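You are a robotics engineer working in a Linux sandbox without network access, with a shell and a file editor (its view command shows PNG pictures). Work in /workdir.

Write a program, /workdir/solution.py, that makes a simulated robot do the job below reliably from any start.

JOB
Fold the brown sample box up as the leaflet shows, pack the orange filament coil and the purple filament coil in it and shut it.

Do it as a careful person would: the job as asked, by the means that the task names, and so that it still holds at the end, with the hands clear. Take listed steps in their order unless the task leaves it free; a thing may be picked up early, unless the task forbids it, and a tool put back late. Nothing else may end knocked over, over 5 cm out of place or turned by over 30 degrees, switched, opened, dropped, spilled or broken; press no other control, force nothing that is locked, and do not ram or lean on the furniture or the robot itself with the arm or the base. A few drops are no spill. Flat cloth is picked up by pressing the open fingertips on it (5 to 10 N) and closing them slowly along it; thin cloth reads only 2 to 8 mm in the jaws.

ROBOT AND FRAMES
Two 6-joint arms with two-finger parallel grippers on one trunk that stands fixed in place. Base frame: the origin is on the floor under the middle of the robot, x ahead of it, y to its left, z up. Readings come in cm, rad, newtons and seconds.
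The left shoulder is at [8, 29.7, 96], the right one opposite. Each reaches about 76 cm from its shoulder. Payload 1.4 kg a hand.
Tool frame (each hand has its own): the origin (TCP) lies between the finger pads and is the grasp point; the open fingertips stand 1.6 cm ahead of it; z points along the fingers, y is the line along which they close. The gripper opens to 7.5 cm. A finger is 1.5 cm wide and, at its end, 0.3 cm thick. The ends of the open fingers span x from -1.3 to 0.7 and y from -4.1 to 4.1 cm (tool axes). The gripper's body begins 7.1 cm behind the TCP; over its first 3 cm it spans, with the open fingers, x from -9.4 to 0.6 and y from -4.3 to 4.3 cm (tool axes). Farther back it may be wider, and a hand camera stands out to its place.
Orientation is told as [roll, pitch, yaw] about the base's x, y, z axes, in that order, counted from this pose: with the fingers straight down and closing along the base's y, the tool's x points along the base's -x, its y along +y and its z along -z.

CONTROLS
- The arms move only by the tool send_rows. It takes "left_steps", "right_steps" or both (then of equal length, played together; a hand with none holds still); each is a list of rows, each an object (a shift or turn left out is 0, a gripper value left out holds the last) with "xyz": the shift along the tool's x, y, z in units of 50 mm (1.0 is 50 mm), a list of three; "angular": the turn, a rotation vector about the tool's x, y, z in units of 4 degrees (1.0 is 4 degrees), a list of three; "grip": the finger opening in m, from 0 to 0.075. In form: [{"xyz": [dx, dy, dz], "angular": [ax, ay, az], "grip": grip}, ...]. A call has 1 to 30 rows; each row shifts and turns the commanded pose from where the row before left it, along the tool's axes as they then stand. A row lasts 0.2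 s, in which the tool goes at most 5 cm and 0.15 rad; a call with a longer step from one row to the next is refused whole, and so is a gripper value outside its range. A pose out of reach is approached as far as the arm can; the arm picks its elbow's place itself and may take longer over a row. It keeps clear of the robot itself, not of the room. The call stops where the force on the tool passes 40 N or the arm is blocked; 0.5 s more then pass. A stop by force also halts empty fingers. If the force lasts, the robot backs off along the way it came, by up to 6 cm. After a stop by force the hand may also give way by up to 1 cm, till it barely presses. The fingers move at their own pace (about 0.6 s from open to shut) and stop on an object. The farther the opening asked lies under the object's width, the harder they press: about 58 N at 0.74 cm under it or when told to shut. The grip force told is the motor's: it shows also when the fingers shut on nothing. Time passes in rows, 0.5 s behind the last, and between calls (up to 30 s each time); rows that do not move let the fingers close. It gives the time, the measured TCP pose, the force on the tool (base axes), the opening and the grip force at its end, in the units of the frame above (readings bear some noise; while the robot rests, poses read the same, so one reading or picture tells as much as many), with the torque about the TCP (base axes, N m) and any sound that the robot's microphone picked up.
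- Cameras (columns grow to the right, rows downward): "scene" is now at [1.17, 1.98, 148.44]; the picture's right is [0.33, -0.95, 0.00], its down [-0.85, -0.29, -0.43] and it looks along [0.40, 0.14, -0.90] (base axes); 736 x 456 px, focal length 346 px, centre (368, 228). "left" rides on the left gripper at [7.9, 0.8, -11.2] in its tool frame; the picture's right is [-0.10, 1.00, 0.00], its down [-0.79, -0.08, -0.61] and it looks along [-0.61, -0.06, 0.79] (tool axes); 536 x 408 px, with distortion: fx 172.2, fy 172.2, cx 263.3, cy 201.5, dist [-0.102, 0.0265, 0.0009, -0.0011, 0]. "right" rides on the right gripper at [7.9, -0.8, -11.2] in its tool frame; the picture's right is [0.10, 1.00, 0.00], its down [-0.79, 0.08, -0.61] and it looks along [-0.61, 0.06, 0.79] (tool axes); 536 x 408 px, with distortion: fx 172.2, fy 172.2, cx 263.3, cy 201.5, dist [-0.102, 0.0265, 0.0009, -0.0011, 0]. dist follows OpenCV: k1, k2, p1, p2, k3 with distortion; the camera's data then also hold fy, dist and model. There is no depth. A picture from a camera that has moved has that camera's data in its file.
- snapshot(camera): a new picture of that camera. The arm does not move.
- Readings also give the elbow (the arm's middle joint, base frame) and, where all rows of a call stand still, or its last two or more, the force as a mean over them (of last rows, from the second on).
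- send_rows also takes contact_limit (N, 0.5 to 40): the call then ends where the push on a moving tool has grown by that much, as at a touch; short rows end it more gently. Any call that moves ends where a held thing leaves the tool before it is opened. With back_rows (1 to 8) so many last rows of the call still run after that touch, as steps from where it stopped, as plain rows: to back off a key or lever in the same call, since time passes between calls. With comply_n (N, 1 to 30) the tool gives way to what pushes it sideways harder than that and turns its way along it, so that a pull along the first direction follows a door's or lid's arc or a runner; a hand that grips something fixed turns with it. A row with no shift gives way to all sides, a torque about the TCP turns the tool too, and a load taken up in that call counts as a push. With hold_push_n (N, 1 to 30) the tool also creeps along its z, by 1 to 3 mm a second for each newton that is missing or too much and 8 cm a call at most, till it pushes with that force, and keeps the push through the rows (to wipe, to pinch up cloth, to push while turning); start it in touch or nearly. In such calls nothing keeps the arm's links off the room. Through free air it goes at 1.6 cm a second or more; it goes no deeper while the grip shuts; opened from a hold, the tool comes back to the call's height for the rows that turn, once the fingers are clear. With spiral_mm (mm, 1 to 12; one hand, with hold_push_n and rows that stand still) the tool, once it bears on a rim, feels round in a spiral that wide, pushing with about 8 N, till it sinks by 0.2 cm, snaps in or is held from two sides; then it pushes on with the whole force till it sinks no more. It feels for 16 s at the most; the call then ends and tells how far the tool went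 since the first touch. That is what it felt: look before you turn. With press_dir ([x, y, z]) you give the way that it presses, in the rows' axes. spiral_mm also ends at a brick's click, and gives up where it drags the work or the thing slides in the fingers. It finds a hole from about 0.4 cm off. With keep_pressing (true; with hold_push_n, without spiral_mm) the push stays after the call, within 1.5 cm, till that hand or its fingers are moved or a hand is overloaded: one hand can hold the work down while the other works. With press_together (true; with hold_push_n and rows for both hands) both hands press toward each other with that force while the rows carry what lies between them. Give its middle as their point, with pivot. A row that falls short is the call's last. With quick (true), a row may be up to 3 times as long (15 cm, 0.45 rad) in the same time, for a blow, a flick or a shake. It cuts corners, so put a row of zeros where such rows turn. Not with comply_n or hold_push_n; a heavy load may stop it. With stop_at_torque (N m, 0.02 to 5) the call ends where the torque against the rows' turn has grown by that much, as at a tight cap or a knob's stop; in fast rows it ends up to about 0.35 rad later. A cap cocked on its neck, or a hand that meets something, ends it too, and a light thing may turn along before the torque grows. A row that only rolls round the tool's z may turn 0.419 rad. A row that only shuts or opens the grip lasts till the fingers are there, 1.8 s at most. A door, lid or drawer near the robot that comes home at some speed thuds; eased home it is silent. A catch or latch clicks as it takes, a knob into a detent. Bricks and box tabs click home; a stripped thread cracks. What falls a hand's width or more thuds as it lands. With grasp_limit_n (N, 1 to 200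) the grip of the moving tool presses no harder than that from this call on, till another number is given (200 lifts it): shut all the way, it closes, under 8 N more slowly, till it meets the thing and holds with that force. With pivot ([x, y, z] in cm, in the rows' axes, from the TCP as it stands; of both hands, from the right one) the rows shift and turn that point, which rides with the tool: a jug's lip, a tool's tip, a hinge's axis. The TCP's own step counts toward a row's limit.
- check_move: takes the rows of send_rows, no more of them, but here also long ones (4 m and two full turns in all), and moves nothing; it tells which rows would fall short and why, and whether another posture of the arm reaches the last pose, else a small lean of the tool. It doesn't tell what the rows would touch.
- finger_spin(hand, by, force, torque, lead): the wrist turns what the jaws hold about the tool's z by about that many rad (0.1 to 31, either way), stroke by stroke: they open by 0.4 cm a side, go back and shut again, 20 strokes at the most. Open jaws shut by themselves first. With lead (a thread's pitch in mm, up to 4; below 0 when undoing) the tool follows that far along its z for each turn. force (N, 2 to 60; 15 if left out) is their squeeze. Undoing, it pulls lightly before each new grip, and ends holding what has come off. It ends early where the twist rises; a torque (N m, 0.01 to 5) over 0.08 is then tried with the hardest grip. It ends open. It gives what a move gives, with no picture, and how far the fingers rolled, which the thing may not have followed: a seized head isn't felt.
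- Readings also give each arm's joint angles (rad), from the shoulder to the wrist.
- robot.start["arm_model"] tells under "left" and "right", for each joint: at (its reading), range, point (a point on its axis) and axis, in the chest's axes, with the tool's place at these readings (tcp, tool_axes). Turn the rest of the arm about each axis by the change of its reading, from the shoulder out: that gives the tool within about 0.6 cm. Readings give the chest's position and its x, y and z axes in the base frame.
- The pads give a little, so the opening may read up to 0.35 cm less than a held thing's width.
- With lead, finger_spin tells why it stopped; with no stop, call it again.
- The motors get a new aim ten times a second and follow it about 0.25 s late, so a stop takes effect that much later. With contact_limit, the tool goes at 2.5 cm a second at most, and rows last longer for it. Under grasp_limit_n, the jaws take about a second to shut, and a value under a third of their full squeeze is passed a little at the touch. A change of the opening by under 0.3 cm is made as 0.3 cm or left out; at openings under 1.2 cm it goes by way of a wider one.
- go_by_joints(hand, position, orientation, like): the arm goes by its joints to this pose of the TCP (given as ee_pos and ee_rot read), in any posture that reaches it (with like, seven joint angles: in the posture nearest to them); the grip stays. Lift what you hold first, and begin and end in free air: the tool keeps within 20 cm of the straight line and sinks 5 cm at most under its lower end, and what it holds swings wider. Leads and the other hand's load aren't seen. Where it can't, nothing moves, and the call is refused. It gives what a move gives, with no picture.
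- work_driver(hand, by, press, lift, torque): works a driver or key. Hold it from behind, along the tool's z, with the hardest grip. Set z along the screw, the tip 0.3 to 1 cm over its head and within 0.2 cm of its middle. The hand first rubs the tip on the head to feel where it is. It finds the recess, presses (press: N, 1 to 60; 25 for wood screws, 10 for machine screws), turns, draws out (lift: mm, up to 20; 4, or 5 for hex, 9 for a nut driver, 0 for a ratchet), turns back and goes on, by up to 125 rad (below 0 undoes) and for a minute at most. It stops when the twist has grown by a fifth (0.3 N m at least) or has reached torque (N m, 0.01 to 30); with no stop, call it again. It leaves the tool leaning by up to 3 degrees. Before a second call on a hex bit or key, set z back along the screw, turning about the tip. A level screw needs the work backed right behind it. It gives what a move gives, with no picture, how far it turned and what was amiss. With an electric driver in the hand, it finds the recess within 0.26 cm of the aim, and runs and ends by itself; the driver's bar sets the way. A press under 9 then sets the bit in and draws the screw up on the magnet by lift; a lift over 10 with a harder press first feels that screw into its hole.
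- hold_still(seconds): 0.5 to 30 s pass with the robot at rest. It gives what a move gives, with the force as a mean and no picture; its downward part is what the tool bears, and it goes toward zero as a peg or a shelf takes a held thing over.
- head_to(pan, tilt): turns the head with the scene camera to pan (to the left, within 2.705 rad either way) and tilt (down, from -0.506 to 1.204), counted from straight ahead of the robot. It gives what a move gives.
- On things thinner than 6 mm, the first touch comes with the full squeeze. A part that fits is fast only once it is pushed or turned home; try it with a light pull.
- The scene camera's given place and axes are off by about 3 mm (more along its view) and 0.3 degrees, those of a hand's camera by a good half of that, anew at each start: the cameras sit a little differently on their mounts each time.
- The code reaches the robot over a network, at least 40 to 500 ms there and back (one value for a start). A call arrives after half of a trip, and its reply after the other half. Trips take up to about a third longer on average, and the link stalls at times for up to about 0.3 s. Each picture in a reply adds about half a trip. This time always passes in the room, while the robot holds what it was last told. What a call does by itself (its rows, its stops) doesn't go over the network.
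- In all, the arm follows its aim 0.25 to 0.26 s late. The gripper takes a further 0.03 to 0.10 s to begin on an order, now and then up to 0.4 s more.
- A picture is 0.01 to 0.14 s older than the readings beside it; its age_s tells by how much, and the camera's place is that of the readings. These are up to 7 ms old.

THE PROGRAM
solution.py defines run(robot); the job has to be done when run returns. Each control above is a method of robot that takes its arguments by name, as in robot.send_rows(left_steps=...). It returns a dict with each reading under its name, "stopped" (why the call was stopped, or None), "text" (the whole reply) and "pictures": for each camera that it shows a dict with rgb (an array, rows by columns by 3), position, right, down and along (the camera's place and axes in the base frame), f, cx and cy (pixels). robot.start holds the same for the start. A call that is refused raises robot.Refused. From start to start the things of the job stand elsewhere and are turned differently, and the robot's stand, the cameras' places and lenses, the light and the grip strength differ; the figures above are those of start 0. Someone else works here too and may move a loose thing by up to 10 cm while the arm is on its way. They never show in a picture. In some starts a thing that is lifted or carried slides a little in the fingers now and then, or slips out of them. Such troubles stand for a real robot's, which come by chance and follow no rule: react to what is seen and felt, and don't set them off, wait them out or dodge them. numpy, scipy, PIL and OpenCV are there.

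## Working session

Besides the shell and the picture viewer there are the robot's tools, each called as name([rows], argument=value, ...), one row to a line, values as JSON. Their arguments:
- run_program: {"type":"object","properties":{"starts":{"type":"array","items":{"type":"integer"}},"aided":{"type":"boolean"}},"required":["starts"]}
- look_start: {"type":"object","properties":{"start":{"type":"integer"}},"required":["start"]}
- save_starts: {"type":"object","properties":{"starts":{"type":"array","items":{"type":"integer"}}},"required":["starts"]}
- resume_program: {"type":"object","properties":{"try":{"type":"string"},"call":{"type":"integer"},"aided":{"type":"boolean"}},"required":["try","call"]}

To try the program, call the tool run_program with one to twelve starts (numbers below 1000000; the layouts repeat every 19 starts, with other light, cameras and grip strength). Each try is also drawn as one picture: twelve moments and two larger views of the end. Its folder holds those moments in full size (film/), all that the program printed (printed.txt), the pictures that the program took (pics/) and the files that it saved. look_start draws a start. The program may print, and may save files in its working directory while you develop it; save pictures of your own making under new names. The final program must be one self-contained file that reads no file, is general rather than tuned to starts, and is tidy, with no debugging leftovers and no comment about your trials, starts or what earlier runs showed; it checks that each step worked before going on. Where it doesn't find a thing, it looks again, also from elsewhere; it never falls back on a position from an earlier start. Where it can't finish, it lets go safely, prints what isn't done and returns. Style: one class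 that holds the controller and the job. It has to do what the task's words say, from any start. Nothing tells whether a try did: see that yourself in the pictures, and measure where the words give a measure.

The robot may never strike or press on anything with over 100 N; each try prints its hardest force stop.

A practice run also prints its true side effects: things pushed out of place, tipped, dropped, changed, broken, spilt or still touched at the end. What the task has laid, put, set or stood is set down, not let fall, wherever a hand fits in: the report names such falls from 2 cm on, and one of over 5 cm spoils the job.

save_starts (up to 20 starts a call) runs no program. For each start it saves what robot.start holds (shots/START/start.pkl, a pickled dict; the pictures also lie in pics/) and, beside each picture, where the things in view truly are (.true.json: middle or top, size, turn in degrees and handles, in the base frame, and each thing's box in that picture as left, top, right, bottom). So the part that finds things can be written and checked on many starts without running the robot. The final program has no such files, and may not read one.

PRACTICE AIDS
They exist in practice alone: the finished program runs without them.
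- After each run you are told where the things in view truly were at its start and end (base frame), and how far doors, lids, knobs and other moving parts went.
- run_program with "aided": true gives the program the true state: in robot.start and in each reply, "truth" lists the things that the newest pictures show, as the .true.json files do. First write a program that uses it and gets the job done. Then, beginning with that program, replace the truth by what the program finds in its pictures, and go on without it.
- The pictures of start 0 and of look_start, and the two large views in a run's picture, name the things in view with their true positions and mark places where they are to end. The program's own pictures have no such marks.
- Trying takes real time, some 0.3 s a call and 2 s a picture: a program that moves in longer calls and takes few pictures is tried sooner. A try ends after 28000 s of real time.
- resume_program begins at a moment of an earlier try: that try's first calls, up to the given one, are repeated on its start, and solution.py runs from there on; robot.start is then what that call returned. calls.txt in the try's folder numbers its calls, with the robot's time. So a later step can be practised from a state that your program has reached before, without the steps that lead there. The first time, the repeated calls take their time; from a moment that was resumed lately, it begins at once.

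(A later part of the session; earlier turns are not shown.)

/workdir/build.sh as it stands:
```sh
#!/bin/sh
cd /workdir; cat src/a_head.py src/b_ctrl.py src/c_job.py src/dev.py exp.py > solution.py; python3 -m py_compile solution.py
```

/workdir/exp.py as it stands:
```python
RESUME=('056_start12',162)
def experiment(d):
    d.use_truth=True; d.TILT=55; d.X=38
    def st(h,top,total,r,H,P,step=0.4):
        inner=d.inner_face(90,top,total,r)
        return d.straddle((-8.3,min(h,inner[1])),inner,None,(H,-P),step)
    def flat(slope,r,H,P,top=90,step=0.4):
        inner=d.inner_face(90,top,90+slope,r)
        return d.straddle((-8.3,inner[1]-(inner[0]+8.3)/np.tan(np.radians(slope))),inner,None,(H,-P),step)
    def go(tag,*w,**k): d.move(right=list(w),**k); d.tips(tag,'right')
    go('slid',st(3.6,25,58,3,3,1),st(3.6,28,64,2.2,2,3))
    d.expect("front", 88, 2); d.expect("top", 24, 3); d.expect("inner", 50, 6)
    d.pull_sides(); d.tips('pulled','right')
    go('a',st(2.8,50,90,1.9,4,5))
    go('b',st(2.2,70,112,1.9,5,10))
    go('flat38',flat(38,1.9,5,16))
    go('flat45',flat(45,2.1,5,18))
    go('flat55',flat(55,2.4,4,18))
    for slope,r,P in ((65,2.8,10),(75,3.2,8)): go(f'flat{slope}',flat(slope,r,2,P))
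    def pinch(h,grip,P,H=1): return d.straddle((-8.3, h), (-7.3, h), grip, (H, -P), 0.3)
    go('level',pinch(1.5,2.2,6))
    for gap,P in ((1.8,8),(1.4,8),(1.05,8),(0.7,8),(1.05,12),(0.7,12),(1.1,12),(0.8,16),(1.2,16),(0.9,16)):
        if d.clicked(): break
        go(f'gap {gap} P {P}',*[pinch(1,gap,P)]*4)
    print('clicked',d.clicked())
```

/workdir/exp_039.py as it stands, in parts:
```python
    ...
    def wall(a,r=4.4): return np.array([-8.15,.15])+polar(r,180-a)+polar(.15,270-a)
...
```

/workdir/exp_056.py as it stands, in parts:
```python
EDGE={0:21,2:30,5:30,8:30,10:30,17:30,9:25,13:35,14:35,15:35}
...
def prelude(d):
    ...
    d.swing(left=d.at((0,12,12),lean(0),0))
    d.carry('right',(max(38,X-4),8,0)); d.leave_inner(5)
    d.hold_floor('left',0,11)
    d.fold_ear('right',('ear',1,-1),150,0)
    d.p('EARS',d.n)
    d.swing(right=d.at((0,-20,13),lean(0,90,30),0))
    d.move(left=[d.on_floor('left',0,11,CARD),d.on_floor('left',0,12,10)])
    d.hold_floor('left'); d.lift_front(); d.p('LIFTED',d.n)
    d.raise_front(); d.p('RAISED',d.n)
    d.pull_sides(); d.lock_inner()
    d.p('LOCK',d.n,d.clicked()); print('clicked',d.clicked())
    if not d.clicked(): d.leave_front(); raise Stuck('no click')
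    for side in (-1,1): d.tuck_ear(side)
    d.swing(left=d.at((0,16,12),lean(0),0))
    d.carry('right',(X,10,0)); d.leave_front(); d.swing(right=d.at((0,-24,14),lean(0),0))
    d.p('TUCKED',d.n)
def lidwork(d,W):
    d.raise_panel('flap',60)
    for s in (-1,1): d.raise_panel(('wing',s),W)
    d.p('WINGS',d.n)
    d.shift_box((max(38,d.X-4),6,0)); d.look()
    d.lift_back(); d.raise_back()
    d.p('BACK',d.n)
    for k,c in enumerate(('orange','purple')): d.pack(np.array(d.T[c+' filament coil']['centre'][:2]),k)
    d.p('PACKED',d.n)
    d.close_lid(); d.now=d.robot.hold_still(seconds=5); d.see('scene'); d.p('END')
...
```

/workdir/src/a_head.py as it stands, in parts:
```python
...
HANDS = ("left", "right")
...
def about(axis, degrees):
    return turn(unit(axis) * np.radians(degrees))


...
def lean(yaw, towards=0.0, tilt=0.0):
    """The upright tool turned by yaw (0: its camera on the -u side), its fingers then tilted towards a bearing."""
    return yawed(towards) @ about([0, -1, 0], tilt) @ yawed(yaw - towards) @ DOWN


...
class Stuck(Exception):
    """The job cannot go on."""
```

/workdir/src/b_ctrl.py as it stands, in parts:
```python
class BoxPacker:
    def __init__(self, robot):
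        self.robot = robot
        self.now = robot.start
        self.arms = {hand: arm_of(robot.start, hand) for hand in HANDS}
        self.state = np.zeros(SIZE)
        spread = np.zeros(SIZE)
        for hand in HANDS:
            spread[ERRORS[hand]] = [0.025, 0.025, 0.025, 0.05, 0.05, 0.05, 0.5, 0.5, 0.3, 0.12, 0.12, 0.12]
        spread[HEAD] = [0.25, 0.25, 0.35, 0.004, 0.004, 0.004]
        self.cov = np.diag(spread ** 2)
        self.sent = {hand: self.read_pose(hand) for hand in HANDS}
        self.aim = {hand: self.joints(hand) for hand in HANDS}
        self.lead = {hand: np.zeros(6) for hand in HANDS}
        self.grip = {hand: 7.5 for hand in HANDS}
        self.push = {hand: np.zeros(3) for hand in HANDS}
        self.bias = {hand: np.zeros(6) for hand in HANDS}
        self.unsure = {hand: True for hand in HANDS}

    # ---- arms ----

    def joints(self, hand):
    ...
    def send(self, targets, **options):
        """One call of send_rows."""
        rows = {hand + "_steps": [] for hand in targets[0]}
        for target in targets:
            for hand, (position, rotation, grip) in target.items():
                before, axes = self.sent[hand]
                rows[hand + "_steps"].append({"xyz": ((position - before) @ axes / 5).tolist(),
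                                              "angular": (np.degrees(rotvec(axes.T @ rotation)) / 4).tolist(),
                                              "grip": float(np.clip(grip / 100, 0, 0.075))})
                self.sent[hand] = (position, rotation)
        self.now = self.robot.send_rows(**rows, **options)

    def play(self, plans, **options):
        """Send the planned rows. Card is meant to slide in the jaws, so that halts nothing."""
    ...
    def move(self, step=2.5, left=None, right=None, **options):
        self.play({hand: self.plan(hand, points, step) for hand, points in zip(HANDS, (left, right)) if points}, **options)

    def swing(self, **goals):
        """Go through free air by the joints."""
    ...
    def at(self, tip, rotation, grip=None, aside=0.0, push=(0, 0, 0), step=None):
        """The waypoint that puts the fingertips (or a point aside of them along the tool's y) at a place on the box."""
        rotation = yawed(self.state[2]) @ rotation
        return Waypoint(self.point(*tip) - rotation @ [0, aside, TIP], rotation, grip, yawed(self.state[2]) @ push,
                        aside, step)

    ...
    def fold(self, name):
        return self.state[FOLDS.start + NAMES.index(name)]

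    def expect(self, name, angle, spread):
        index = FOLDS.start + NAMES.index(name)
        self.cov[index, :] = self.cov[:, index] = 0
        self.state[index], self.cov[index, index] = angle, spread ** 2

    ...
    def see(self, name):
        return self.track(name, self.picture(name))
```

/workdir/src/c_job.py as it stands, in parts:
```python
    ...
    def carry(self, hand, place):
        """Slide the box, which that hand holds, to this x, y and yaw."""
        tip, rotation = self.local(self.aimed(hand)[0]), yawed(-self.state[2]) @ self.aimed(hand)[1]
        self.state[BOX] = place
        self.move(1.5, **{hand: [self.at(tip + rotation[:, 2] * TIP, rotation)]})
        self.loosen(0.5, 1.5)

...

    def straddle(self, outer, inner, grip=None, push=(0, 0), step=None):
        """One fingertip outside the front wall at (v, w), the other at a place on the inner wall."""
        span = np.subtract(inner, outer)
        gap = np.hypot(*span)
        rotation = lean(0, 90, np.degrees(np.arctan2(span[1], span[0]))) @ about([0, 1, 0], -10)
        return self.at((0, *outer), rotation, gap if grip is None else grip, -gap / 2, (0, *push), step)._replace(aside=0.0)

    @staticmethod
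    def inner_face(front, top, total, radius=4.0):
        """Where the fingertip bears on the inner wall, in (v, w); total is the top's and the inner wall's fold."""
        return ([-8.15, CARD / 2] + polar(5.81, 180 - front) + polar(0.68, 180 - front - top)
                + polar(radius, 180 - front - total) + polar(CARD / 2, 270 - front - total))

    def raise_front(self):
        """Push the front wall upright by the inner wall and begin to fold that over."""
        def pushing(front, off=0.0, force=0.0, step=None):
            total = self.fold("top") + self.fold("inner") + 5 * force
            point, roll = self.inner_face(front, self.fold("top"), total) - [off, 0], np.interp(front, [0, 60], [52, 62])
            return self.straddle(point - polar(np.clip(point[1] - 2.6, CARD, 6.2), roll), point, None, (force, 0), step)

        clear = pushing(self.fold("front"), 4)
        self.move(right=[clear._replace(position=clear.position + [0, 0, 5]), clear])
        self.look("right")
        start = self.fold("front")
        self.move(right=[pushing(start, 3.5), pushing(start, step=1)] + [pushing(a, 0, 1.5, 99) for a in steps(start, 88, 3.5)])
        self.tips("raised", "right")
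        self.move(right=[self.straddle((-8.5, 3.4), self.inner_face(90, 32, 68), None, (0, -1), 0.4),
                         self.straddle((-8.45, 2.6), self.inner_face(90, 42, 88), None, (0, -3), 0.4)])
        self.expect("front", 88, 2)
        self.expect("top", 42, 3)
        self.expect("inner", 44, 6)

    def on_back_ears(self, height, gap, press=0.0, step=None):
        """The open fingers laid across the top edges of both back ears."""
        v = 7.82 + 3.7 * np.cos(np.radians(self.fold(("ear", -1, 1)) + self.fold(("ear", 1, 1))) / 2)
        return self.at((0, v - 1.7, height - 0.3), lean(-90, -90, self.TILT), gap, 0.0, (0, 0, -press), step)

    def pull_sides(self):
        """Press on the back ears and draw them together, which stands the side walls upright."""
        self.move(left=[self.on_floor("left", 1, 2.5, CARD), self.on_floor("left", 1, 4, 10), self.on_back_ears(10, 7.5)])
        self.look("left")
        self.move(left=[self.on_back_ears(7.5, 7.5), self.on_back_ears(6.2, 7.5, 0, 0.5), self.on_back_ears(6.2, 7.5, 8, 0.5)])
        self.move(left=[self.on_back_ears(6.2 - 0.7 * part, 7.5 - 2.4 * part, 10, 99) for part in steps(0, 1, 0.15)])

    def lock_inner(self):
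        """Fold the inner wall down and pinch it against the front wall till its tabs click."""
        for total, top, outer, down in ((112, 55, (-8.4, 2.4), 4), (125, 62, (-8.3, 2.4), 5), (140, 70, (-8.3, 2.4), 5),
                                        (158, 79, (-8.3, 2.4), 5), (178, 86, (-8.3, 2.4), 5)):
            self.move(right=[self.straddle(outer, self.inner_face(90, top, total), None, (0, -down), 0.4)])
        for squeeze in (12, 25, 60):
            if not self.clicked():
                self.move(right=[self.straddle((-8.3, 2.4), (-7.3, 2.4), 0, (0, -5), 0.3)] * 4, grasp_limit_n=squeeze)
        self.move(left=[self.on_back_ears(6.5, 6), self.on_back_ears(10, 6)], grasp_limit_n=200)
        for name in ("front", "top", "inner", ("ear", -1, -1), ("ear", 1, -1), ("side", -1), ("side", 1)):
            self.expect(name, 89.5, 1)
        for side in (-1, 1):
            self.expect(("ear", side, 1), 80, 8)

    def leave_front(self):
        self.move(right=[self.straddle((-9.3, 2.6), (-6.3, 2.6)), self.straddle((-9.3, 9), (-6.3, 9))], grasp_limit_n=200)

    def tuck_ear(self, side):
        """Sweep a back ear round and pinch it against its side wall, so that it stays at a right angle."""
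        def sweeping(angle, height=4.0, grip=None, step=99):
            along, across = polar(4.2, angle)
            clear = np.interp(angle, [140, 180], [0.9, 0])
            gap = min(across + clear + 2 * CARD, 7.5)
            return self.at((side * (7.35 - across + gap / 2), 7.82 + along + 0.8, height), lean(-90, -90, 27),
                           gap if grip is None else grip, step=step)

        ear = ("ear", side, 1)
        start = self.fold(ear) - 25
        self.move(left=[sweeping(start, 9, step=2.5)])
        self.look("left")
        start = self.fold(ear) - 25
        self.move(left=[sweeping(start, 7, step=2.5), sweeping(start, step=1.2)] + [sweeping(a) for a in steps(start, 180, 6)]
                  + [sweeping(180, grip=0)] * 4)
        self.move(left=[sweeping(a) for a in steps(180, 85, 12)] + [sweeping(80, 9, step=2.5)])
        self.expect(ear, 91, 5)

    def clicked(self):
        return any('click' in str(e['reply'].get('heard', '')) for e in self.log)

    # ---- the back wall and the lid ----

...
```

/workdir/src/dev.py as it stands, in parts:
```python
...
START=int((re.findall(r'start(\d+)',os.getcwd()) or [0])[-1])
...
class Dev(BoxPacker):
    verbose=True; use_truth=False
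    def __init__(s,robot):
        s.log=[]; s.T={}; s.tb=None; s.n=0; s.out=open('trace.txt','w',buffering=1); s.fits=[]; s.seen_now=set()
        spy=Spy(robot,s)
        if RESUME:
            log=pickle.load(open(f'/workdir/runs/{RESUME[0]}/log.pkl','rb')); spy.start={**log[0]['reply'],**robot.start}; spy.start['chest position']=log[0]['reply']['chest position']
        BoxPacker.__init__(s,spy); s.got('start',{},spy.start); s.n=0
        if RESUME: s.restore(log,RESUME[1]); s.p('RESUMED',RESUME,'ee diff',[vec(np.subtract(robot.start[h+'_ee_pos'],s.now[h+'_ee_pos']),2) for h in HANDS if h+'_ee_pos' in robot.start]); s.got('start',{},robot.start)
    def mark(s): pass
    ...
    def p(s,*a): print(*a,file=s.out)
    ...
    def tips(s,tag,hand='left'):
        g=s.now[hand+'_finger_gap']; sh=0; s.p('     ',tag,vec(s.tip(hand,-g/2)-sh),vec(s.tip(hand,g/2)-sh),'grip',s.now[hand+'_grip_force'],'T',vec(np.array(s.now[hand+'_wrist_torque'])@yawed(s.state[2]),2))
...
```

View /workdir/v/palm.png

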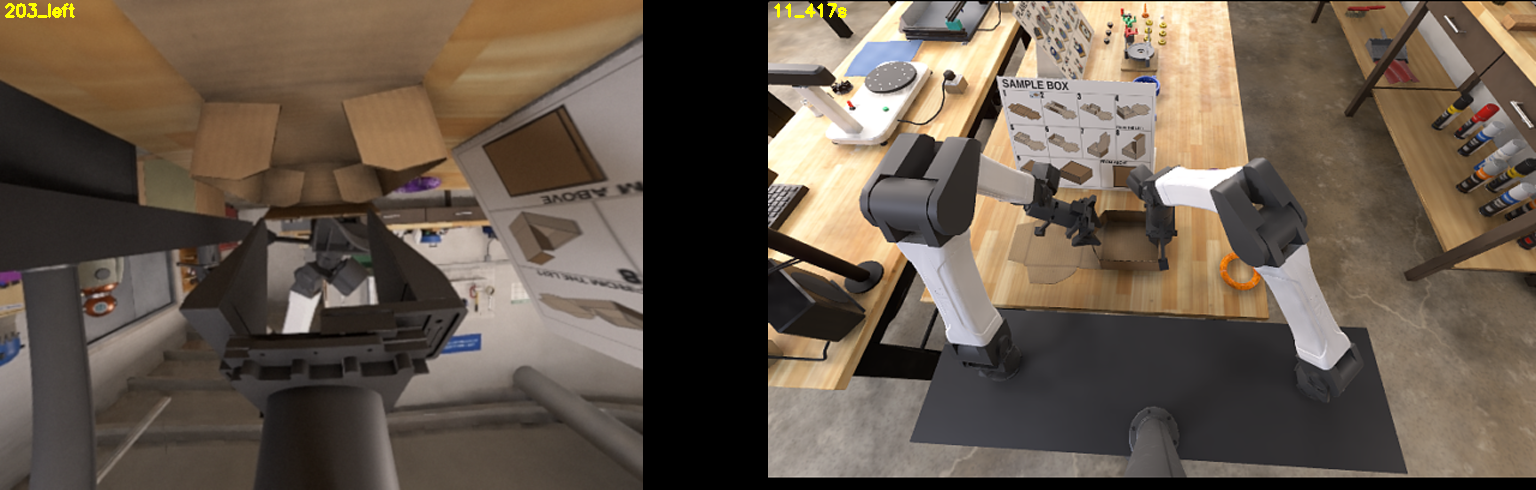

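```bash
cd /workdir && python3 - <<'E'
s=open('exp.py').read()
i=s.index("    go('level'")
s=s[:i]+'''    def pinch(h,grip,P,pitch=10,u=0,step=0.4): return d.at((u,-7.8,h),lean(0)@about([0,1,0],-pitch),grip,0.0,(0,1,-P),step)
    go('level',pinch(1.3,2.3,4,25,2.0,1))
    go('shut',pinch(0.8,2.0,7,30,2),pinch(0.6,0.7,8,30,2),*[pinch(0.6,0.7,8,30,2)]*4)
    go('ease',*[pinch(0.6,1.05,8,30,2)]*2)
    for pitch,P in ((38,10),(44,14),(50,17),(56,17)):
        if d.clicked(): break
        go(f'pitch {pitch} P {P}',pinch(0.6,1.05,P,pitch,2,1),pinch(0.6,1.05,P,pitch,2,1))
    d.see('scene')
    print('clicked',d.clicked())
'''
open('exp.py','w').write(s)
E
sh build.sh
```

```text
(no output)
```

resume_program(try="056_start12", call=162, aided=true)

```text
start 12: the program ran to its end; ended at 409 s after 21 calls; force stops 0; side effects: sample box front is still touched; sample box inner is still touched; sample box roll is still touched; sample box right back ear is still touched; sample box left back ear is still touched; picture: runs/063_start12/film.png
truly, at the start (base frame, cm): brown sample box middle [36.4, 14.1, 74.2], turned -5.0 degrees; orange filament coil middle [32.3, -21.4, 74.8], turned 78.0 degrees; brown sample box inside top [36.4, 14.3, 74.3], turned -5.0 degrees; purple filament coil middle [61.8, -16.3, 74.8], turned -154.0 degrees; brown sample box left side middle [25.9, 15.0, 74.2], turned to -0.0 degrees (shut 90.0, open 0.0); brown sample box left front ear middle [25.0, 4.3, 74.2], turned to 0.0 degrees (shut 90.0, open 0.0); brown sample box front wall middle [35.5, 3.1, 74.2], turned to 0.0 degrees (shut 90.0, open 0.0); brown sample box wall top middle [35.2, -0.1, 74.2], turned to -0.0 degrees (shut 90.0, open 0.0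); brown sample box inner wall middle [35.0, -3.3, 74.2], turned to -0.0 degrees (shut 90.0, open 0.0); brown sample box left back ear middle [26.8, 25.7, 74.2], turned to -0.0 degrees (shut 90.0, open 0.0); brown sample box back wall middle [37.3, 25.2, 74.2], turned to -0.1 degrees (shut 90.0, open 0.0); brown sample box right side middle [46.9, 13.3, 74.2], turned to -0.0 degrees (shut 90.0, open 0.0); brown sample box right front ear middle [46.0, 2.5, 74.2], turned to 0.0 degrees (shut 90.0, open 0.0); brown sample box right back ear middle [47.8, 24.0, 74.2], turned to -0.0 degrees (shut 90.0, open 0.0); brown sample box lid middle [38.2, 35.7, 74.2], turned to 0.0 degrees (shut 90.0, open 0.0); brown sample box left lid wing middle [28.8, 36.8, 74.2], turned to -0.0 degrees (shut 90.0, open 0.0)
truly, at the end (base frame, cm): brown sample box middle [39.1, 8.1, 74.1], turned 2.0 degrees; orange filament coil middle [32.3, -21.4, 74.8], turned 78.0 degrees; brown sample box inside top [39.1, 8.3, 74.3], turned 2.0 degrees; purple filament coil middle [61.8, -16.3, 74.8], turned -154.0 degrees; brown sample box inner wall middle [39.3, 0.6, 77.1], turned to 87.9 degrees (shut 90.0, open 0.0); brown sample box front wall middle [39.3, 0.0, 77.1], turned to 89.6 degrees (shut 90.0, open 0.0); brown sample box wall top middle [39.3, 0.3, 79.9], turned to 92.1 degrees (shut 90.0, open 0.0); brown sample box left front ear middle [34.7, 0.2, 77.0], turned to 89.6 degrees (shut 90.0, open 0.0); brown sample box right back ear middle [44.0, 17.8, 77.0], turned to 54.7 degrees (shut 90.0, open 0.0); brown sample box back wall middle [38.7, 19.2, 74.2], turned to 0.2 degrees (shut 90.0, open 0.0); brown sample box right front ear middle [44.0, 0.5, 77.0], turned to 89.6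 degrees (shut 90.0, open 0.0); brown sample box left back ear middle [33.9, 17.1, 77.0], turned to 64.8 degrees (shut 90.0, open 0.0); brown sample box left side middle [31.5, 7.9, 77.1], turned to 91.3 degrees (shut 90.0, open 0.0); brown sample box right side middle [46.7, 8.4, 77.1], turned to 91.0 degrees (shut 90.0, open 0.0); brown sample box lid middle [38.4, 29.8, 74.2], turned to -0.2 degrees (shut 90.0, open 0.0); brown sample box left lid wing middle [28.9, 29.8, 74.2], turned to 0.1 degrees (shut 90.0, open 0.0)
truly, parts that move: brown sample box left side turns from 90 (shut) to 0 (open) degrees: -0 at the start, -0 to 92 on the way, 91.3 at the end; brown sample box left front ear turns from 90 (shut) to 0 (open) degrees: 0 at the start, 0 to 103.3 on the way, 89.6 at the end; brown sample box front wall turns from 90 (shut) to 0 (open) degrees: 0 at the start, 0 to 93.1 on the way, 89.6 at the end; brown sample box wall top turns from 90 (shut) to 0 (open) degrees: -0 at the start, -0 to 92.1 on the way, 92.1 at the end; brown sample box inner wall turns from 90 (shut) to 0 (open) degrees: -0 at the start, -0 to 110.3 on the way, 87.9 at the end; brown sample box left back ear turns from 90 (shut) to 0 (open) degrees: -0 at the start, -0 to 82.3 on the way, 64.8 at the end; brown sample box back wall turns from 90 (shut) to 0 (open) degrees: -0.1 at the start, -0.1 to 0.2 on the way, 0.2 at the end; brown sample box right side turns from 90 (shut) to 0 (open) degrees: -0 at the start, -0 to 91.7 on the way, 91 at the end
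clicked True
```

```bash
cd /workdir; ls runs | tail -1; cat runs/$(ls runs | tail -1)/trace.txt | sed -e 's/ E[nf][BF]=[0-9]*//g' | cut -c1-200 | tail -n +17
```

```text
063_start12
      flat45 (-0.2,-8.7,1.2) (-0.3,-6.0,3.6) grip 8.3 T (0.04,-0.05,0.01)
#173 t=394 R(0,-7.1,3.3) d(-0.3,-0.3,-1.1) F(1,1,12) g3.0 front=88 top=85 inner=68 Sn=91 Sf=91 | box(39.1,8.3,2.2)
      flat55 (-0.3,-8.7,1.4) (-0.3,-6.2,3.0) grip 6.8 T (0,0.04,0.04)
   TEXT stopped in row 7 (right hand): the held thing left the tool; CMD=MEAS
#175 t=397 R(0,-7.2,3.0) d(-0.1,-0.2,-0.5) F(-1,0,3) g2.4 front=89 top=86 inner=73 Sn=91 Sf=91 | box(39.1,8.3,2.2)
      flat65 (-0.1,-8.5,2.1) (-0.1,-6.4,3.0) grip 1.9 T (0.04,-0.05,0.03)
#176 t=399 R(0,-7.4,2.7) d(-0.8,-0.1,-1.2) F(-4,-3,4) g2.1 front=89 top=87 inner=78 Sn=91 Sf=91 | box(39.0,8.1,1.1)
      flat75 (-0.8,-8.5,1.2) (-0.8,-6.5,1.7) grip 15.6 T (0.22,0.02,0.08)
#177 t=401 R(2.0,-7.8,1.3) d(-2.0,0.2,-0.7) F(-6,-4,6) g2.3 front=89 top=76 inner=94 Sn=91 Sf=91 | box(39.0,8.1,1.8)
      level (0,-8.8,0.6) (0,-6.5,0.6) grip 0.0 T (0.07,0.16,0.04)
#178 t=404 R(2.0,-7.8,0.6) d(-2.2,0,-0.2) F(-3,-3,17) g1.0 front=90 top=69 inner=110 Sn=91 Sf=91 | box(39.0,8.1,1.8)
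      shut (-0.2,-8.3,0.4) (-0.2,-7.4,0.4) grip 21.3 T (0.26,0.27,-0.11)
#179 t=405 R(2.0,-7.8,0.6) d(-2.0,-0.1,-0.1) F(-2,0,17) g1.0 front=90 top=70 inner=110 Sn=91 Sf=91 | box(39.0,8.1,1.8)
      ease (0,-8.4,0.5) (0,-7.4,0.5) grip 0.1 T (-0.02,0.13,-0.04)
#180 t=406 R(2.0,-7.8,0.6) d(-2.1,-0.2,0) F(-2,0,15) g1.1 front=90 top=70 inner=109 Sn=91 Sf=91 | box(39.1,8.1,1.8)
      pitch 38 P 10 (-0.1,-8.5,0.6) (-0.1,-7.4,0.6) grip 0.2 T (0.02,0.13,-0.07)
#181 t=408 R(2.0,-7.8,0.6) d(-2.3,-0.2,-0.2) F(-5,-2,25) g1.1 front=90 top=72 inner=108 Sn=91 Sf=91 | box(39.1,8.1,1.8)
      pitch 44 P 14 (-0.3,-8.6,0.4) (-0.3,-7.5,0.3) grip 1.7 T (0.17,0.12,-0.06)
   TEXT heard: click, click
#182 t=409 R(2.0,-7.8,0.6) d(-2.7,-0.4,-0.9) F(-2,0,30) g1.1 front=90 top=92 inner=88 Sn=91 Sf=91 | box(39.1,8.1,1.8)
      pitch 50 P 17 (-0.7,-8.7,-0.2) (-0.8,-7.6,-0.3) grip 1.6 T (-0.23,1.74,-0.53)
#183 see scene share 0.58 (0.1s) est front=90 top=27 inner=43 Sn=77 Sf=75 (39.1,8.3,2.3) TRUE front=90 top=92 inner=88 Sn=91 Sf=91 | box(39.1,8.1,1.8)
```

```bash
cd /workdir && python3 - <<'E'
s=open('src/c_job.py').read()
a=s.index("    def straddle(self"); b=s.index("    @staticmethod\n    def inner_face")
s=s[:a]+'''    def straddle(self, outer, inner, grip=None, push=(0, 0), step=None):
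        """One fingertip outside the front wall at (v, w), the other at a place on the inner wall."""
        span = np.subtract(inner, outer)
        gap = np.hypot(*span)
        rotation = lean(0, 90, np.degrees(np.arctan2(span[1], span[0]))) @ about([0, 1, 0], -10)
        return self.at((1, *outer), rotation, gap if grip is None else grip, -gap / 2, (0, *push), step)._replace(aside=0.0)

    def folding(self, height, top, total, radius, ahead, down):
        """The outer fingertip so high on the upright front wall, the inner one so far along the inner wall."""
        return self.straddle((-8.3, height), self.inner_face(90, top, total, radius), None, (ahead, -down), 0.4)

    def on_front(self, height, grip, press=0.0, pitch=10, step=0.5):
        """The jaws across the folded front wall."""
        return self.at((1, -7.8, height), lean(0) @ about([0, 1, 0], -pitch), grip, 0.0, (0, 0, -press), step)

'''+s[b:]
a=s.index('        self.tips("raised", "right")'); b=s.index("    def on_back_ears")
s=s[:a]+'''        self.move(right=[self.folding(3.6, 25, 58, 3, 3, 1), self.folding(3.6, 28, 64, 2.2, 2, 3)])
        self.expect("front", 89, 2)
        self.expect("top", self.fold("top") + 5, 3)
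        self.expect("inner", 45, 6)

'''+s[b:]
a=s.index("    def lock_inner"); b=s.index("    def tuck_ear")
s=s[:a]+'''    def lock_inner(self):
        """Fold the top and the inner wall over, pinch that to the front wall, and press its tabs home with the palm."""
        self.move(right=[self.folding(2.8, 50, 90, 1.9, 4, 5), self.folding(2.2, 70, 112, 1.9, 5, 10)])
        for slope, radius, ahead, down in ((38, 1.9, 5, 16), (45, 2.1, 5, 18), (55, 2.4, 4, 16), (65, 2.8, 2, 10), (75, 3.2, 2, 8)):
            v, w = self.inner_face(90, 90, 90 + slope, radius)
            self.move(right=[self.folding(w - (v + 8.3) / np.tan(np.radians(slope)), 90, 90 + slope, radius, ahead, down)])
        self.move(right=[self.on_front(1.3, 2.3, 4, 25, 1), self.on_front(0.7, 2, 7, 30)])
        for press in (9, 13, 17):
            self.move(right=[self.on_front(0.6, 0, 8, 30)] * 6)
            self.move(right=[self.on_front(0.6, 1.05, 8, 30)] * 2)
            for pitch in (44, 49, 54):
                if not self.clicks:
                    with suppress(Halted):
                        self.move(right=[self.on_front(0.6, 1.05, press, pitch, 1)] * 2)
            if self.clicks:
                break
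        self.move(right=[self.on_front(0.8, 1.3, 3, 30, 1), self.on_front(1.5, 1.3, 0, 10, 1), self.on_front(1.5, 0, 3)],
                  left=[self.on_back_ears(6.5, 6), self.on_back_ears(10, 6)])
        for name in ("front", "top", "inner", ("ear", -1, -1), ("ear", 1, -1), ("side", -1), ("side", 1)):
            self.expect(name, 89.5, 1)
        for side in (-1, 1):
            self.expect(("ear", side, 1), 68, 8)

    def leave_front(self):
        self.move(right=[self.on_front(1.5, 3.5), self.on_front(9, 3.5, step=2)])

'''+s[b:]
a=s.index("    def clicked(self)"); b=s.index("    # ---- the back wall and the lid")
s=s[:a]+s[b:]
s=s.replace("self.TILT","55")
open('src/c_job.py','w').write(s)
s=open('src/b_ctrl.py').read()
s=s.replace('''        self.unsure = {hand: True for hand in HANDS}

    # ---- arms''','''        self.unsure = {hand: True for hand in HANDS}
        self.clicks = 0

    # ---- arms''',1)
s=s.replace('''        self.now = self.robot.send_rows(**rows, **options)
''','''        self.now = self.robot.send_rows(**rows, **options)
        self.clicks += str(self.now.get("heard")).count("click")
''')
open('src/b_ctrl.py','w').write(s)
s=open('src/dev.py').read()
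s=s.replace("verbose=True; use_truth=False","verbose=True; use_truth=False; KEEP=('clicks',)")
open('src/dev.py','w').write(s)
e=open('exp_056.py').read()
a=e.index("    d.raise_front()"); b=e.index("def lidwork")
e=e[:a]+'''    d.raise_front(); d.p('RAISED',d.n)
def locking(d):
    X=d.X
    d.pull_sides(); d.lock_inner()
    d.p('LOCK',d.n,d.clicks); print('clicked',d.clicks)
    if not d.clicks: d.leave_front(); raise Stuck('no click')
    for side in (-1,1): d.tuck_ear(side)
    d.swing(left=d.at((0,16,12),lean(0),0))
    d.carry('right',(X,10,0)); d.leave_front(); d.swing(right=d.at((0,-24,14),lean(0),0))
    d.p('TUCKED',d.n)
'''+e[b:]
a=e.index("def experiment")
open('exp_base.py','w').write(e[:a])
open('exp.py','w').write(e[:a]+'''RESUME=('056_start12',162)
def experiment(d):
    d.use_truth=True; d.X=max(38,EDGE.get(START%19,0)+8.5)
    d.move(right=[d.folding(3.6, 25, 58, 3, 3, 1), d.folding(3.6, 28, 64, 2.2, 2, 3)])
    d.expect("front", 89, 2); d.expect("top", 25, 3); d.expect("inner", 45, 6)
    locking(d); lidwork(d,88)
''')
E
sh build.sh
```

```text
(no output)
```

resume_program(try="056_start12", call=162, aided=true)

```text
start 12: the program ran to its end; ended at 741 s after 169 calls; force stops 1, the hardest at 40 N; side effects: sample box lid is still touched; picture: runs/064_start12/film.png
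truly, at the start (base frame, cm): brown sample box middle [36.4, 14.1, 74.2], turned -5.0 degrees; orange filament coil middle [32.3, -21.4, 74.8], turned 78.0 degrees; brown sample box inside top [36.4, 14.3, 74.3], turned -5.0 degrees; purple filament coil middle [61.8, -16.3, 74.8], turned -154.0 degrees; brown sample box left side middle [25.9, 15.0, 74.2], turned to -0.0 degrees (shut 90.0, open 0.0); brown sample box left front ear middle [25.0, 4.3, 74.2], turned to 0.0 degrees (shut 90.0, open 0.0); brown sample box front wall middle [35.5, 3.1, 74.2], turned to 0.0 degrees (shut 90.0, open 0.0); brown sample box wall top middle [35.2, -0.1, 74.2], turned to -0.0 degrees (shut 90.0, open 0.0); brown sample box inner wall middle [35.0, -3.3, 74.2], turned to -0.0 degrees (shut 90.0, open 0.0); brown sample box left back ear middle [26.8, 25.7, 74.2], turned to -0.0 degrees (shut 90.0, open 0.0); brown sample box back wall middle [37.3, 25.2, 74.2], turned to -0.1 degrees (shut 90.0, open 0.0); brown sample box right side middle [46.9, 13.3, 74.2], turned to -0.0 degrees (shut 90.0, open 0.0); brown sample box right front ear middle [46.0, 2.5, 74.2], turned to 0.0 degrees (shut 90.0, open 0.0); brown sample box right back ear middle [47.8, 24.0, 74.2], turned to -0.0 degrees (shut 90.0, open 0.0); brown sample box lid middle [38.2, 35.7, 74.2], turned to 0.0 degrees (shut 90.0, open 0.0); brown sample box left lid wing middle [28.8, 36.8, 74.2], turned to -0.0 degrees (shut 90.0, open 0.0)
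truly, at the end (base frame, cm): brown sample box middle [38.6, 6.5, 74.1], turned 1.0 degrees; orange filament coil middle [38.3, 6.8, 75.1], turned 60.0 degrees; brown sample box inside top [38.6, 6.6, 74.3], turned 1.0 degrees; purple filament coil middle [38.3, 7.0, 76.8], turned -170.0 degrees; brown sample box lid middle [38.5, 13.8, 86.1], turned to 54.4 degrees (shut 90.0, open 0.0); brown sample box left lid wing middle [31.4, 11.6, 85.4], turned to 91.4 degrees (shut 90.0, open 0.0); brown sample box right lid wing middle [45.7, 11.8, 85.4], turned to 91.7 degrees (shut 90.0, open 0.0); brown sample box lid flap middle [38.6, 8.7, 94.7], turned to 17.9 degrees (shut 90.0, open 0.0); brown sample box wall top middle [38.7, -1.4, 80.0], turned to 85.8 degrees (shut 90.0, open 0.0); brown sample box back wall middle [38.5, 16.0, 76.7], turned to 62.5 degrees (shut 90.0, open 0.0); brown sample box left back ear middle [33.7, 14.2, 77.1], turned to 89.3 degrees (shut 90.0, open 0.0); brown sample box right back ear middle [43.2, 14.3, 77.0], turned to 91.1 degrees (shut 90.0, open 0.0); brown sample box front wall middle [38.7, -1.7, 77.1], turned to 89.5 degrees (shut 90.0, open 0.0); brown sample box inner wall middle [38.7, -1.0, 77.1], turned to 93.4 degrees (shut 90.0, open 0.0); brown sample box left side middle [30.9, 6.3, 77.1], turned to 89.1 degrees (shut 90.0, open 0.0); brown sample box right side middle [46.2, 6.6, 77.1], turned to 90.9 degrees (shut 90.0, open 0.0)
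truly, parts that move: brown sample box left side turns from 90 (shut) to 0 (open) degrees: -0 at the start, -0 to 92 on the way, 89.1 at the end; brown sample box left front ear turns from 90 (shut) to 0 (open) degrees: 0 at the start, 0 to 103.3 on the way, 89.6 at the end; brown sample box front wall turns from 90 (shut) to 0 (open) degrees: 0 at the start, 0 to 93.1 on the way, 89.5 at the end; brown sample box wall top turns from 90 (shut) to 0 (open) degrees: -0 at the start, -0 to 87.9 on the way, 85.8 at the end; brown sample box inner wall turns from 90 (shut) to 0 (open) degrees: -0 at the start, -0 to 111 on the way, 93.4 at the end; brown sample box left back ear turns from 90 (shut) to 0 (open) degrees: -0 at the start, -0 to 172 on the way, 89.3 at the end; brown sample box back wall turns from 90 (shut) to 0 (open) degrees: -0.1 at the start, -0.5 to 90.6 on the way, 62.5 at the end; brown sample box right side turns from 90 (shut) to 0 (open) degrees: -0 at the start, -0 to 91.3 on the way, 90.9 at the end
clicked 2
```

```bash
cd /workdir; ls runs | tail -1; python3 tr.py $(ls runs | tail -1) 163 400 | grep -v "^touch\|^clamp\|^anchored\|^pressed" | cut -c1-170
```

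```text
064_start12
#163 R(1.0,-7.1,5.6) d(-0.5,-0.2,-0.3) F(0,-3,8) g4.7 front=92 top=25 inner=40 Sn=77 EnF=99 EnB=82 Sf=75 EfF=101 EfB=82 box(39.1,8.3,2.2)
#164 L(0,6.6,9.7) d(-0.3,0.2,-0.2) F(-6,-3,0) g7.5 inner=43
#165 see l 0.62 err(-0.1,-0.1,-0.2) EnF:79/97 EfF:77/100
#166 L(0,6.6,5.9) d(-0.1,0.4,-0.3) F(1,-1,12) g7.4 top=28 EnF=93
#167 L(0,6.6,5.2) d(0.2,2.2,-1.2) F(1,3,16) g5.0 front=86 top=42 inner=48 Sn=92 EnF=90 EnB=58 Sf=91 EfF=89 EfB=51
TEXT stopped in row 5 (right hand): the held thing left the tool; CMD=MEAS
#169 R(1.0,-7.0,3.9) d(-0.6,-0.1,-1.5) F(-3,-2,10) g4.4 top=76 inner=59
#170 R(1.0,-7.1,3.4) d(-0.9,-0.1,-1.3) F(2,-1,18) g4.3 inner=62
#171 R(1.0,-7.1,3.4) d(-0.8,-0.2,-1.0) F(0,-1,14) g3.6 inner=69
#172 R(1.0,-7.1,3.3) d(-0.7,-0.2,-1.0) F(0,0,11) g2.9 inner=75
TEXT stopped in row 7 (right hand): the held thing left the tool; CMD=MEAS
#174 R(1.0,-7.2,3.0) d(-0.5,-0.4,-0.4) F(-3,0,4) g2.4 top=79 inner=78
#175 R(1.0,-7.4,2.7) d(-0.7,-0.1,-0.7) F(-3,-4,7) g1.9 front=89 inner=86
#176 R(1.0,-7.8,0.7) d(-1.3,0.6,-0.1) F(2,3,8) g2.2 inner=89
#177 R(1.0,-7.8,0.6) d(-1.3,0,-0.1) F(1,1,13) g0.9 top=69 inner=111
#178 R(1.0,-7.8,0.6) d(-1.3,-0.3,-0.1) F(0,1,12) g1.0
#179 R(1.0,-7.8,0.6) d(-1.4,-0.2,0) F(0,3,14) g1.0 top=73 inner=107
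TEXT heard: click, click
#180 R(1.0,-7.8,0.6) d(-1.1,0,0.4) F(-2,1,18) g1.1 top=88 inner=92
#181 L(0,6.6,9.7) d(-0.2,0.4,-0.3) F(-1,0,-4) g6.0 R(1.0,-7.8,1.5) d(0.6,-0.1,0) F(-2,0,5) g0.9 EnB=64 EfB=64 box(39.4,8.4,2.7) tilt2
LOCK 181 2
#182 L(-6.7,11.7,9.0) d(-0.6,-0.3,-0.1) F(4,1,-0) g4.4  box(39.4,8.4,2.9) tilt2
#183 see l 0.58 err(-0.2,0.0,-0.2) EnB:8/64  box(39.4,8.4,2.9) tilt2
#185 L(-7.7,4.4,4.0) d(0.6,0,-0.2) F(6,-2,-1) g0.8 Sn=89 EnB=172 box(39.8,8.5,2.4) tilt1
#186 L(-6.0,9.3,9.0) d(0,0,-0.2) F(0,-1,-3) g5.8 EnB=101 box(39.8,8.5,2.4) tilt1
#187 L(6.8,11.9,9.0) d(-0.3,0.4,-0.2) F(-6,0,0) g4.1  box(39.8,8.5,2.4) tilt1
#188 see l 0.62 err(-0.4,-0.1,0.1)   box(39.8,8.5,2.4) tilt1
#190 L(7.6,4.4,4.0) d(-0.4,1.0,-0.1) F(-7,3,2) g0.7 EfB=172 box(39.7,8.3,2.9) tilt1
#191 L(6.0,9.3,9.0) d(-0.1,-0.1,-0.4) F(0,0,-2) g5.8 EfB=95 box(39.6,8.3,3.1) tilt1
#193 L(0.1,15.9,12.0) d(-0.4,0.1,-0.2) F(6,-2,-1) g0.0  box(39.6,8.3,3.1) tilt1
#194 R(0.4,-7.9,1.5) d(0.9,0,0.1) F(6,4,0) g0.9  box(38.2,9.8,-0.4) tilt1
#195 R(1.0,-7.8,9.0) d(0,-0.5,-0.6) F(0,1,-2) g3.5
#197 R(0.1,-24.0,14.0) d(-0.1,-0.3,-0.2) F(6,3,1) g0.0
TUCKED 197
#198 L(0,32.0,8.9) d(0.3,0.2,0.1) F(0,0,2) g7.5
#199 L(0,28.3,4.0) d(-0.3,0,-0.2) F(0,1,3) g7.5
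#200 see l 0.73 err(-0.1,-0.1,-0.5)
#201 L(0,27.9,0.3) d(0.4,-0.2,0.2) F(0,1,5) g6.9
TEXT stopped in row 8 (left hand): the force on the tool passed its limit at 40 N (the readings are from after the stop); CMD=MEAS
#202 L(0.5,29.0,0.6) d(0,0,0) F(1,0,4) g4.9
#203 L(0.5,31.5,10.4) d(-0.2,0,-0.3) F(0,0,-2) g7.5
#205 see l 0.79 err(0.0,-0.1,-0.1)
#206 L(0,27.9,0.3) d(0.1,0.1,0.2) F(-1,1,6) g6.9
#207 L(0,29.0,0.3) d(0.2,-0.3,-0.2) F(-5,1,23) g4.6 flap=48
#208 L(0,28.3,5.5) d(-0.4,0,0.1) F(-6,-3,1) g7.5 flap=19
#209 see l 0.74 err(0.0,0.1,-0.2)
#210 L(0,27.9,0.3) d(0.2,-0.2,0.3) F(1,1,6) g6.7
#211 L(0,29.0,0.3) d(0.3,-0.4,-0.1) F(-7,1,22) g4.2 flap=70 box(38.0,9.4,-1.1)
#212 L(0,28.3,5.5) d(-0.3,0.3,-0.1) F(-6,-3,2) g7.5 flap=34
#213 see l 0.77 err(0.0,0.0,-0.1)
#214 L(0,29.1,2.7) d(-0.5,-0.1,-0.3) F(5,2,-1) g0.2 flap=89 box(37.6,9.4,-0.7)
#215 L(0,28.3,2.6) d(-0.2,-0.5,-0.3) F(1,2,2) g0.2 flap=106 box(37.1,8.8,-2.1)
#217 L(0,26.8,5.8) d(-0.2,0,-0.2) F(-1,0,-3) g7.5 flap=58 box(38.2,9.9,-0.4)
#218 see l 0.77 err(-0.2,-0.2,-0.3)
#219 L(0,26.3,9.0) d(-0.1,0,0.1) F(0,0,-2) g7.5
#220 L(-10.0,23.0,8.9) d(0.1,0.1,0.2) F(3,1,0) g7.5
#221 L(-6.2,23.0,4.0) d(-0.9,0,-0.3) F(1,1,2) g7.5
#222 see l 0.72 err(0.0,0.0,-0.1)
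#223 L(-5.9,23.0,0.3) d(-0.1,0,0.2) F(-2,-2,9) g6.9
#224 L(-6.9,23.0,0.3) d(0.5,0,-0.3) F(-4,-3,21) g4.6 Wn=50
#225 L(-6.3,23.0,5.5) d(-0.5,0.2,0.1) F(3,2,0) g7.5 Wn=20
#226 see l 0.71 err(0.1,-0.1,-0.1) Wn:14/20
#227 L(-5.9,23.0,0.3) d(-0.4,0,0.2) F(-2,0,9) g6.6
#228 L(-6.9,23.0,0.3) d(0.5,-0.1,-0.4) F(-6,-2,20) g4.2 Wn=72
#229 L(-6.3,23.0,5.5) d(-0.4,0.1,0.1) F(4,2,0) g7.5 Wn=34
#230 see l 0.72 err(-0.1,-0.1,-0.1)
#231 L(-7.1,23.0,2.7) d(-0.7,-0.2,0) F(-5,-1,3) g0.2 Wn=91 box(37.4,9.6,0)
#232 L(-5.4,23.0,2.0) d(0.2,-0.1,-0.1) F(-6,-1,4) g0.2 Wn=130 box(38.1,9.8,-0.2)
#234 L(-3.7,23.0,6.3) d(0.1,0,0.4) F(0,0,-3) g7.5 Wn=72 box(37.0,10.0,0.2)
#235 see l 0.70 err(-0.1,0.0,0.5)
#236 L(-2.0,23.0,0.4) d(0.2,-0.2,-0.3) F(-6,-3,24) g4.5 Wn=120
#237 L(-3.3,23.0,0.8) d(0,-0.3,-0.1) F(1,-1,22) g2.4 Wn=164
#239 L(-2.0,23.0,6.5) d(0.2,0,0.4) F(0,1,-2) g7.5 Wn=92
#240 see l 0.69 err(-0.2,-0.1,0.2)
#241 L(-4.2,23.0,9.0) d(-0.3,0,0.2) F(4,1,0) g7.5
#242 L(10.0,23.0,8.9) d(-0.4,0,0.2) F(-6,-1,0) g7.5
#243 L(6.2,23.0,4.0) d(-0.6,0.2,0.1) F(1,-2,2) g7.5
#244 see l 0.67 err(0.0,0.0,-0.1)
#245 L(5.8,23.0,0.3) d(0.2,0.2,0.2) F(-1,-1,4) g6.9
#246 L(6.9,23.0,0.3) d(-1.3,0.1,-0.5) F(-3,-1,23) g4.5 Wf=48
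#247 L(6.3,23.0,5.5) d(0.5,-0.1,0.1) F(-6,-1,1) g7.5 Wf=17
#248 see l 0.59 err(-0.1,0.0,0.3) Wf:12/17
#249 L(5.8,23.0,0.3) d(0.1,-0.1,0.2) F(0,0,4) g6.7
#250 L(6.9,23.0,0.3) d(-1.6,0,-0.7) F(-4,-1,23) g4.3 Wf=66
#251 L(6.3,23.0,5.5) d(0.5,-0.2,0.1) F(-6,-1,0) g7.5 Wf=31
#252 see l 0.65 err(-0.1,0.1,0.2)
#253 L(7.0,23.0,2.7) d(0.2,-0.1,0.1) F(5,0,3) g0.5 Wf=83 box(36.3,10.1,0.4)
#254 L(5.4,23.0,2.0) d(-0.6,0,-0.1) F(-1,1,7) g0.2 Wf=130 box(36.9,10.0,1.7)
#256 L(3.7,23.0,6.3) d(-0.3,0,-0.1) F(-1,-1,-3) g7.5 Wf=72 box(37.7,9.7,0.4)
#257 see l 0.63 err(-0.2,0.1,0.2)
#258 L(2.0,23.0,0.4) d(-1.3,0.2,-0.3) F(4,2,17) g4.5 Wf=122
#259 L(3.3,23.0,0.8) d(-1.0,0.3,-0.3) F(0,-1,20) g2.6 Wf=164
#261 L(2.0,23.0,6.5) d(0.1,0.5,0.2) F(0,0,-3) g7.5 Wf=92
#262 see l 0.57 err(-0.1,0.0,0.0)
#263 L(4.2,23.0,9.0) d(0,0.5,0.4) F(-6,-1,0) g7.5
WINGS 263
#264 L(-7.8,1.5,9.0) d(0.3,-0.1,0) F(4,-4,0) g4.0
#265 see l 0.72 err(0.0,0.0,0.0)
#266 L(-7.7,1.5,4.2) d(0.2,-0.1,0.1) F(-1,0,2) g0.2
#267 L(-7.7,1.5,4.2) d(0,0.3,0.2) F(-4,5,1) g0.2  box(38.2,6.5,0.4)
#268 L(-8.5,1.5,9.0) d(0.3,0,0.3) F(0,1,-2) g4.0
#269 see l 0.66 err(-0.3,-0.1,-0.3)
#270 see l 0.66 err(-0.3,-0.1,-0.2)
#271 L(0,34.3,7.6) d(-0.5,0,0.2) F(-4,-4,1) g4.6
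#272 see l 0.78 err(0.0,0.0,-0.1)
#274 R(0.7,0.2,9.8) d(-0.1,0,0.2) F(1,2,2) g0.0
#275 see r 0.76 err(0.0,0.0,0.0)
#276 R(1.0,2.0,0.3) d(-0.1,0.1,0.2) F(1,0,7) g0.0
#277 R(1.0,2.0,0.3) d(-0.3,-0.1,0) F(0,1,10) g0.0
#278 L(0,30.9,2.7) d(0.2,-0.2,0) F(-3,0,4) g0.2
#279 L(0,16.9,21.6) d(0,-0.2,-0.2) F(-5,3,-4) g0.2 flap=48 back=54 lid=12
#280 L(0,26.4,21.7) d(-0.3,-0.1,0) F(0,1,-4) g4.5 flap=53 back=15
#281 see l 0.74 err(0.0,0.0,0.0) lid:-2/12
#282 L(0,26.9,2.1) d(-0.3,-0.2,-0.1) F(3,3,-3) g0.0 lid=0
#283 L(0,7.3,12.9) d(-0.3,-0.2,-0.1) F(4,4,-2) g0.0 back=90 lid=10
#284 L(0,27.8,11.7) d(0,0,0) F(-3,-4,0) g0.0 back=32 lid=0
#285 R(1.0,-25.0,14.0) d(-0.1,-0.2,-0.3) F(2,-1,-2) g0.0
#286 see r 0.47 err(0.0,0.0,0.0) back:49/32 lid:7/0
BACK 286
#287 R(-4.7,-32.1,8.0) d(0.2,0.2,-0.1) F(5,0,0) g5.5
#288 R(-4.8,-32.2,0.4) d(-0.2,-0.2,-0.2) F(0,-2,7) g5.5
#289 R(-4.8,-32.2,0.4) d(-0.2,-0.1,-0.2) F(-1,0,9) g1.8
#290 R(-4.8,-32.2,11.0) d(0.1,-0.1,0.1) F(0,0,-2) g1.8
#291 R(0,-3.8,11.0) d(-0.6,-0.1,-0.2) F(-5,-5,-2) g1.8
#292 see r 0.64 err(0.0,0.0,-0.1)
#293 R(0,-3.9,0.7) d(-0.2,0.3,0) F(1,1,2) g1.8
#294 R(0,-3.7,10.0) d(-0.4,-0.2,-0.5) F(-1,0,-3) g2.6
#295 R(24.3,-27.5,7.9) d(0.3,-0.3,0.5) F(-11,-2,-1) g5.5
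#296 R(24.4,-27.4,0.4) d(0.6,-0.3,0.6) F(1,0,1) g5.5
#297 R(24.4,-27.4,0.4) d(0.6,-0.2,0.3) F(-4,-1,4) g1.7
#298 R(24.5,-27.4,11.0) d(-0.2,-0.4,-1.2) F(0,0,-4) g1.7
#299 R(0,-3.8,11.0) d(-0.4,-0.1,-0.8) F(4,6,-1) g1.7
#300 see r 0.67 err(0.0,0.0,-0.1)
#301 R(0,-3.9,2.4) d(0,0.3,0.5) F(1,1,2) g1.7
#302 R(0,-3.7,10.0) d(-0.3,-0.2,-0.5) F(0,-1,-3) g2.6
PACKED 302
#303 R(0,-15.2,9.8) d(0.4,-0.2,-0.5) F(5,1,-3) g0.0
#304 see r 0.67 err(0.0,0.0,0.0)
#305 R(0,-8.6,4.6) d(0.4,0,0.2) F(-4,-3,4) g0.0
#306 L(0,19.6,4.7) d(-0.1,0.6,0.5) F(0,9,3) g0.0
#307 L(0,18.2,6.3) d(0,-0.5,0.7) F(2,3,-2) g0.0 R(0,-8.6,4.6) d(0.5,0,0.2) F(-3,-2,2) g0.0 back=42
#308 L(0,11.9,10.3) d(-0.3,-0.4,0) F(5,5,-3) g0.0 R(0,-8.6,4.6) d(0.6,0.1,0.2) F(-4,-2,4) g0.0 back=74
#309 L(0,9.3,10.5) d(-0.4,-0.6,0.2) F(4,4,-1) g0.0 R(0,-8.6,4.6) d(0.5,0.2,0.2) F(-3,-3,2) g0.0 back=89 lid=4
#310 L(0,6.7,10.3) d(-0.4,-0.4,-0.1) F(4,4,-1) g0.0 R(0,-8.6,4.6) d(0.6,0.2,0.3) F(-1,-4,2) g0.0 lid=28
#311 L(0,5.8,9.8) d(-0.4,-0.5,-0.3) F(4,3,-1) g0.0 R(0,-8.6,4.6) d(0.6,0.2,0.3) F(-2,-3,2) g0.0 lid=45
#312 L(0,4.9,9.1) d(-0.4,-0.3,-0.5) F(1,1,-1) g0.0 R(0,-8.6,4.6) d(0.6,0.2,0.3) F(-2,-3,3) g0.0 lid=59
#313 L(0,4.3,8.4) d(-0.4,-0.1,-0.5) F(0,2,-1) g0.0 R(0,-8.6,4.6) d(0.6,0.2,0.2) F(-2,-3,3) g0.0 lid=70
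#314 R(0,-14.0,13.0) d(0.1,0,-0.2) F(-1,1,-3) g0.0
#315 see r 0.70 err(0.0,-0.3,-0.3)
GUIDE 315
#316 R(0,-9.1,9.2) d(0.1,0,0.1) F(-2,-2,2) g0.0 flap=56
#317 L(0,4.1,7.9) d(-0.7,-0.1,-0.7) F(-3,1,4) g0.0 R(0,-7.8,9.5) d(-0.1,-0.2,-0.7) F(-4,-2,2) g0.0 lid=80
#318 L(0,4.1,7.9) d(-0.7,0,-0.8) F(-3,2,3) g0.0 R(0,-7.1,8.9) d(-0.3,-0.3,-0.8) F(-4,-6,2) g0.0 EnB=94 lid=84
#319 L(0,4.1,7.9) d(-0.7,0.1,-0.8) F(-3,3,4) g0.0 R(0,-6.2,8.7) d(-0.2,-0.7,-0.5) F(-5,-10,2) g0.0 EnB=90 EfB=90 box(38.6,7.0,1.0)
#320 L(0,3.9,7.5) d(-0.6,0.2,-0.8) F(-2,3,5) g0.0 R(0,-6.5,7.4) d(0,-0.1,-0.2) F(0,-4,5) g0.0 flap=34 lid=88
#321 L(0,3.8,7.2) d(-0.5,0.2,-0.7) F(-3,3,7) g0.0 R(0,-6.9,6.4) d(0.1,0.2,0.1) F(-1,-1,8) g0.0 flap=6 lid=91
#322 L(0,3.8,7.0) d(-0.6,0.3,-0.6) F(-1,6,9) g0.0
#323 R(0,-5.0,12.0) d(-0.4,0.3,0.2) F(-5,-3,0) g0.0 lid=88
#324 L(0,3.6,6.1) d(-0.5,-0.5,0.3) F(-3,4,9) g0.0 R(0,-5.4,6.1) d(-0.3,-0.2,0.3) F(-1,-1,12) g0.0  box(38.6,6.5,0.7)
#325 R(0,-5.4,6.1) d(-0.5,-0.4,0.1) F(0,2,14) g0.0 flap=0
#327 L(0,7.0,13.0) d(-0.1,0,-0.1) F(-2,-1,-2) g0.0 flap=-4
#328 R(0,-5.5,8.0) d(-0.4,0,-0.2) F(-2,-1,-3) g0.0 flap=14 lid=85
#329 R(0,-14.0,14.0) d(0.1,-0.3,-0.1) F(5,2,0) g0.0 flap=18 back=63 lid=54
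#331 see s 0.46 err(-0.1,0.3,-0.5) back:91/62 lid:71/54 flap:54/18 EnB:100/89 EfB:96/91
END
```

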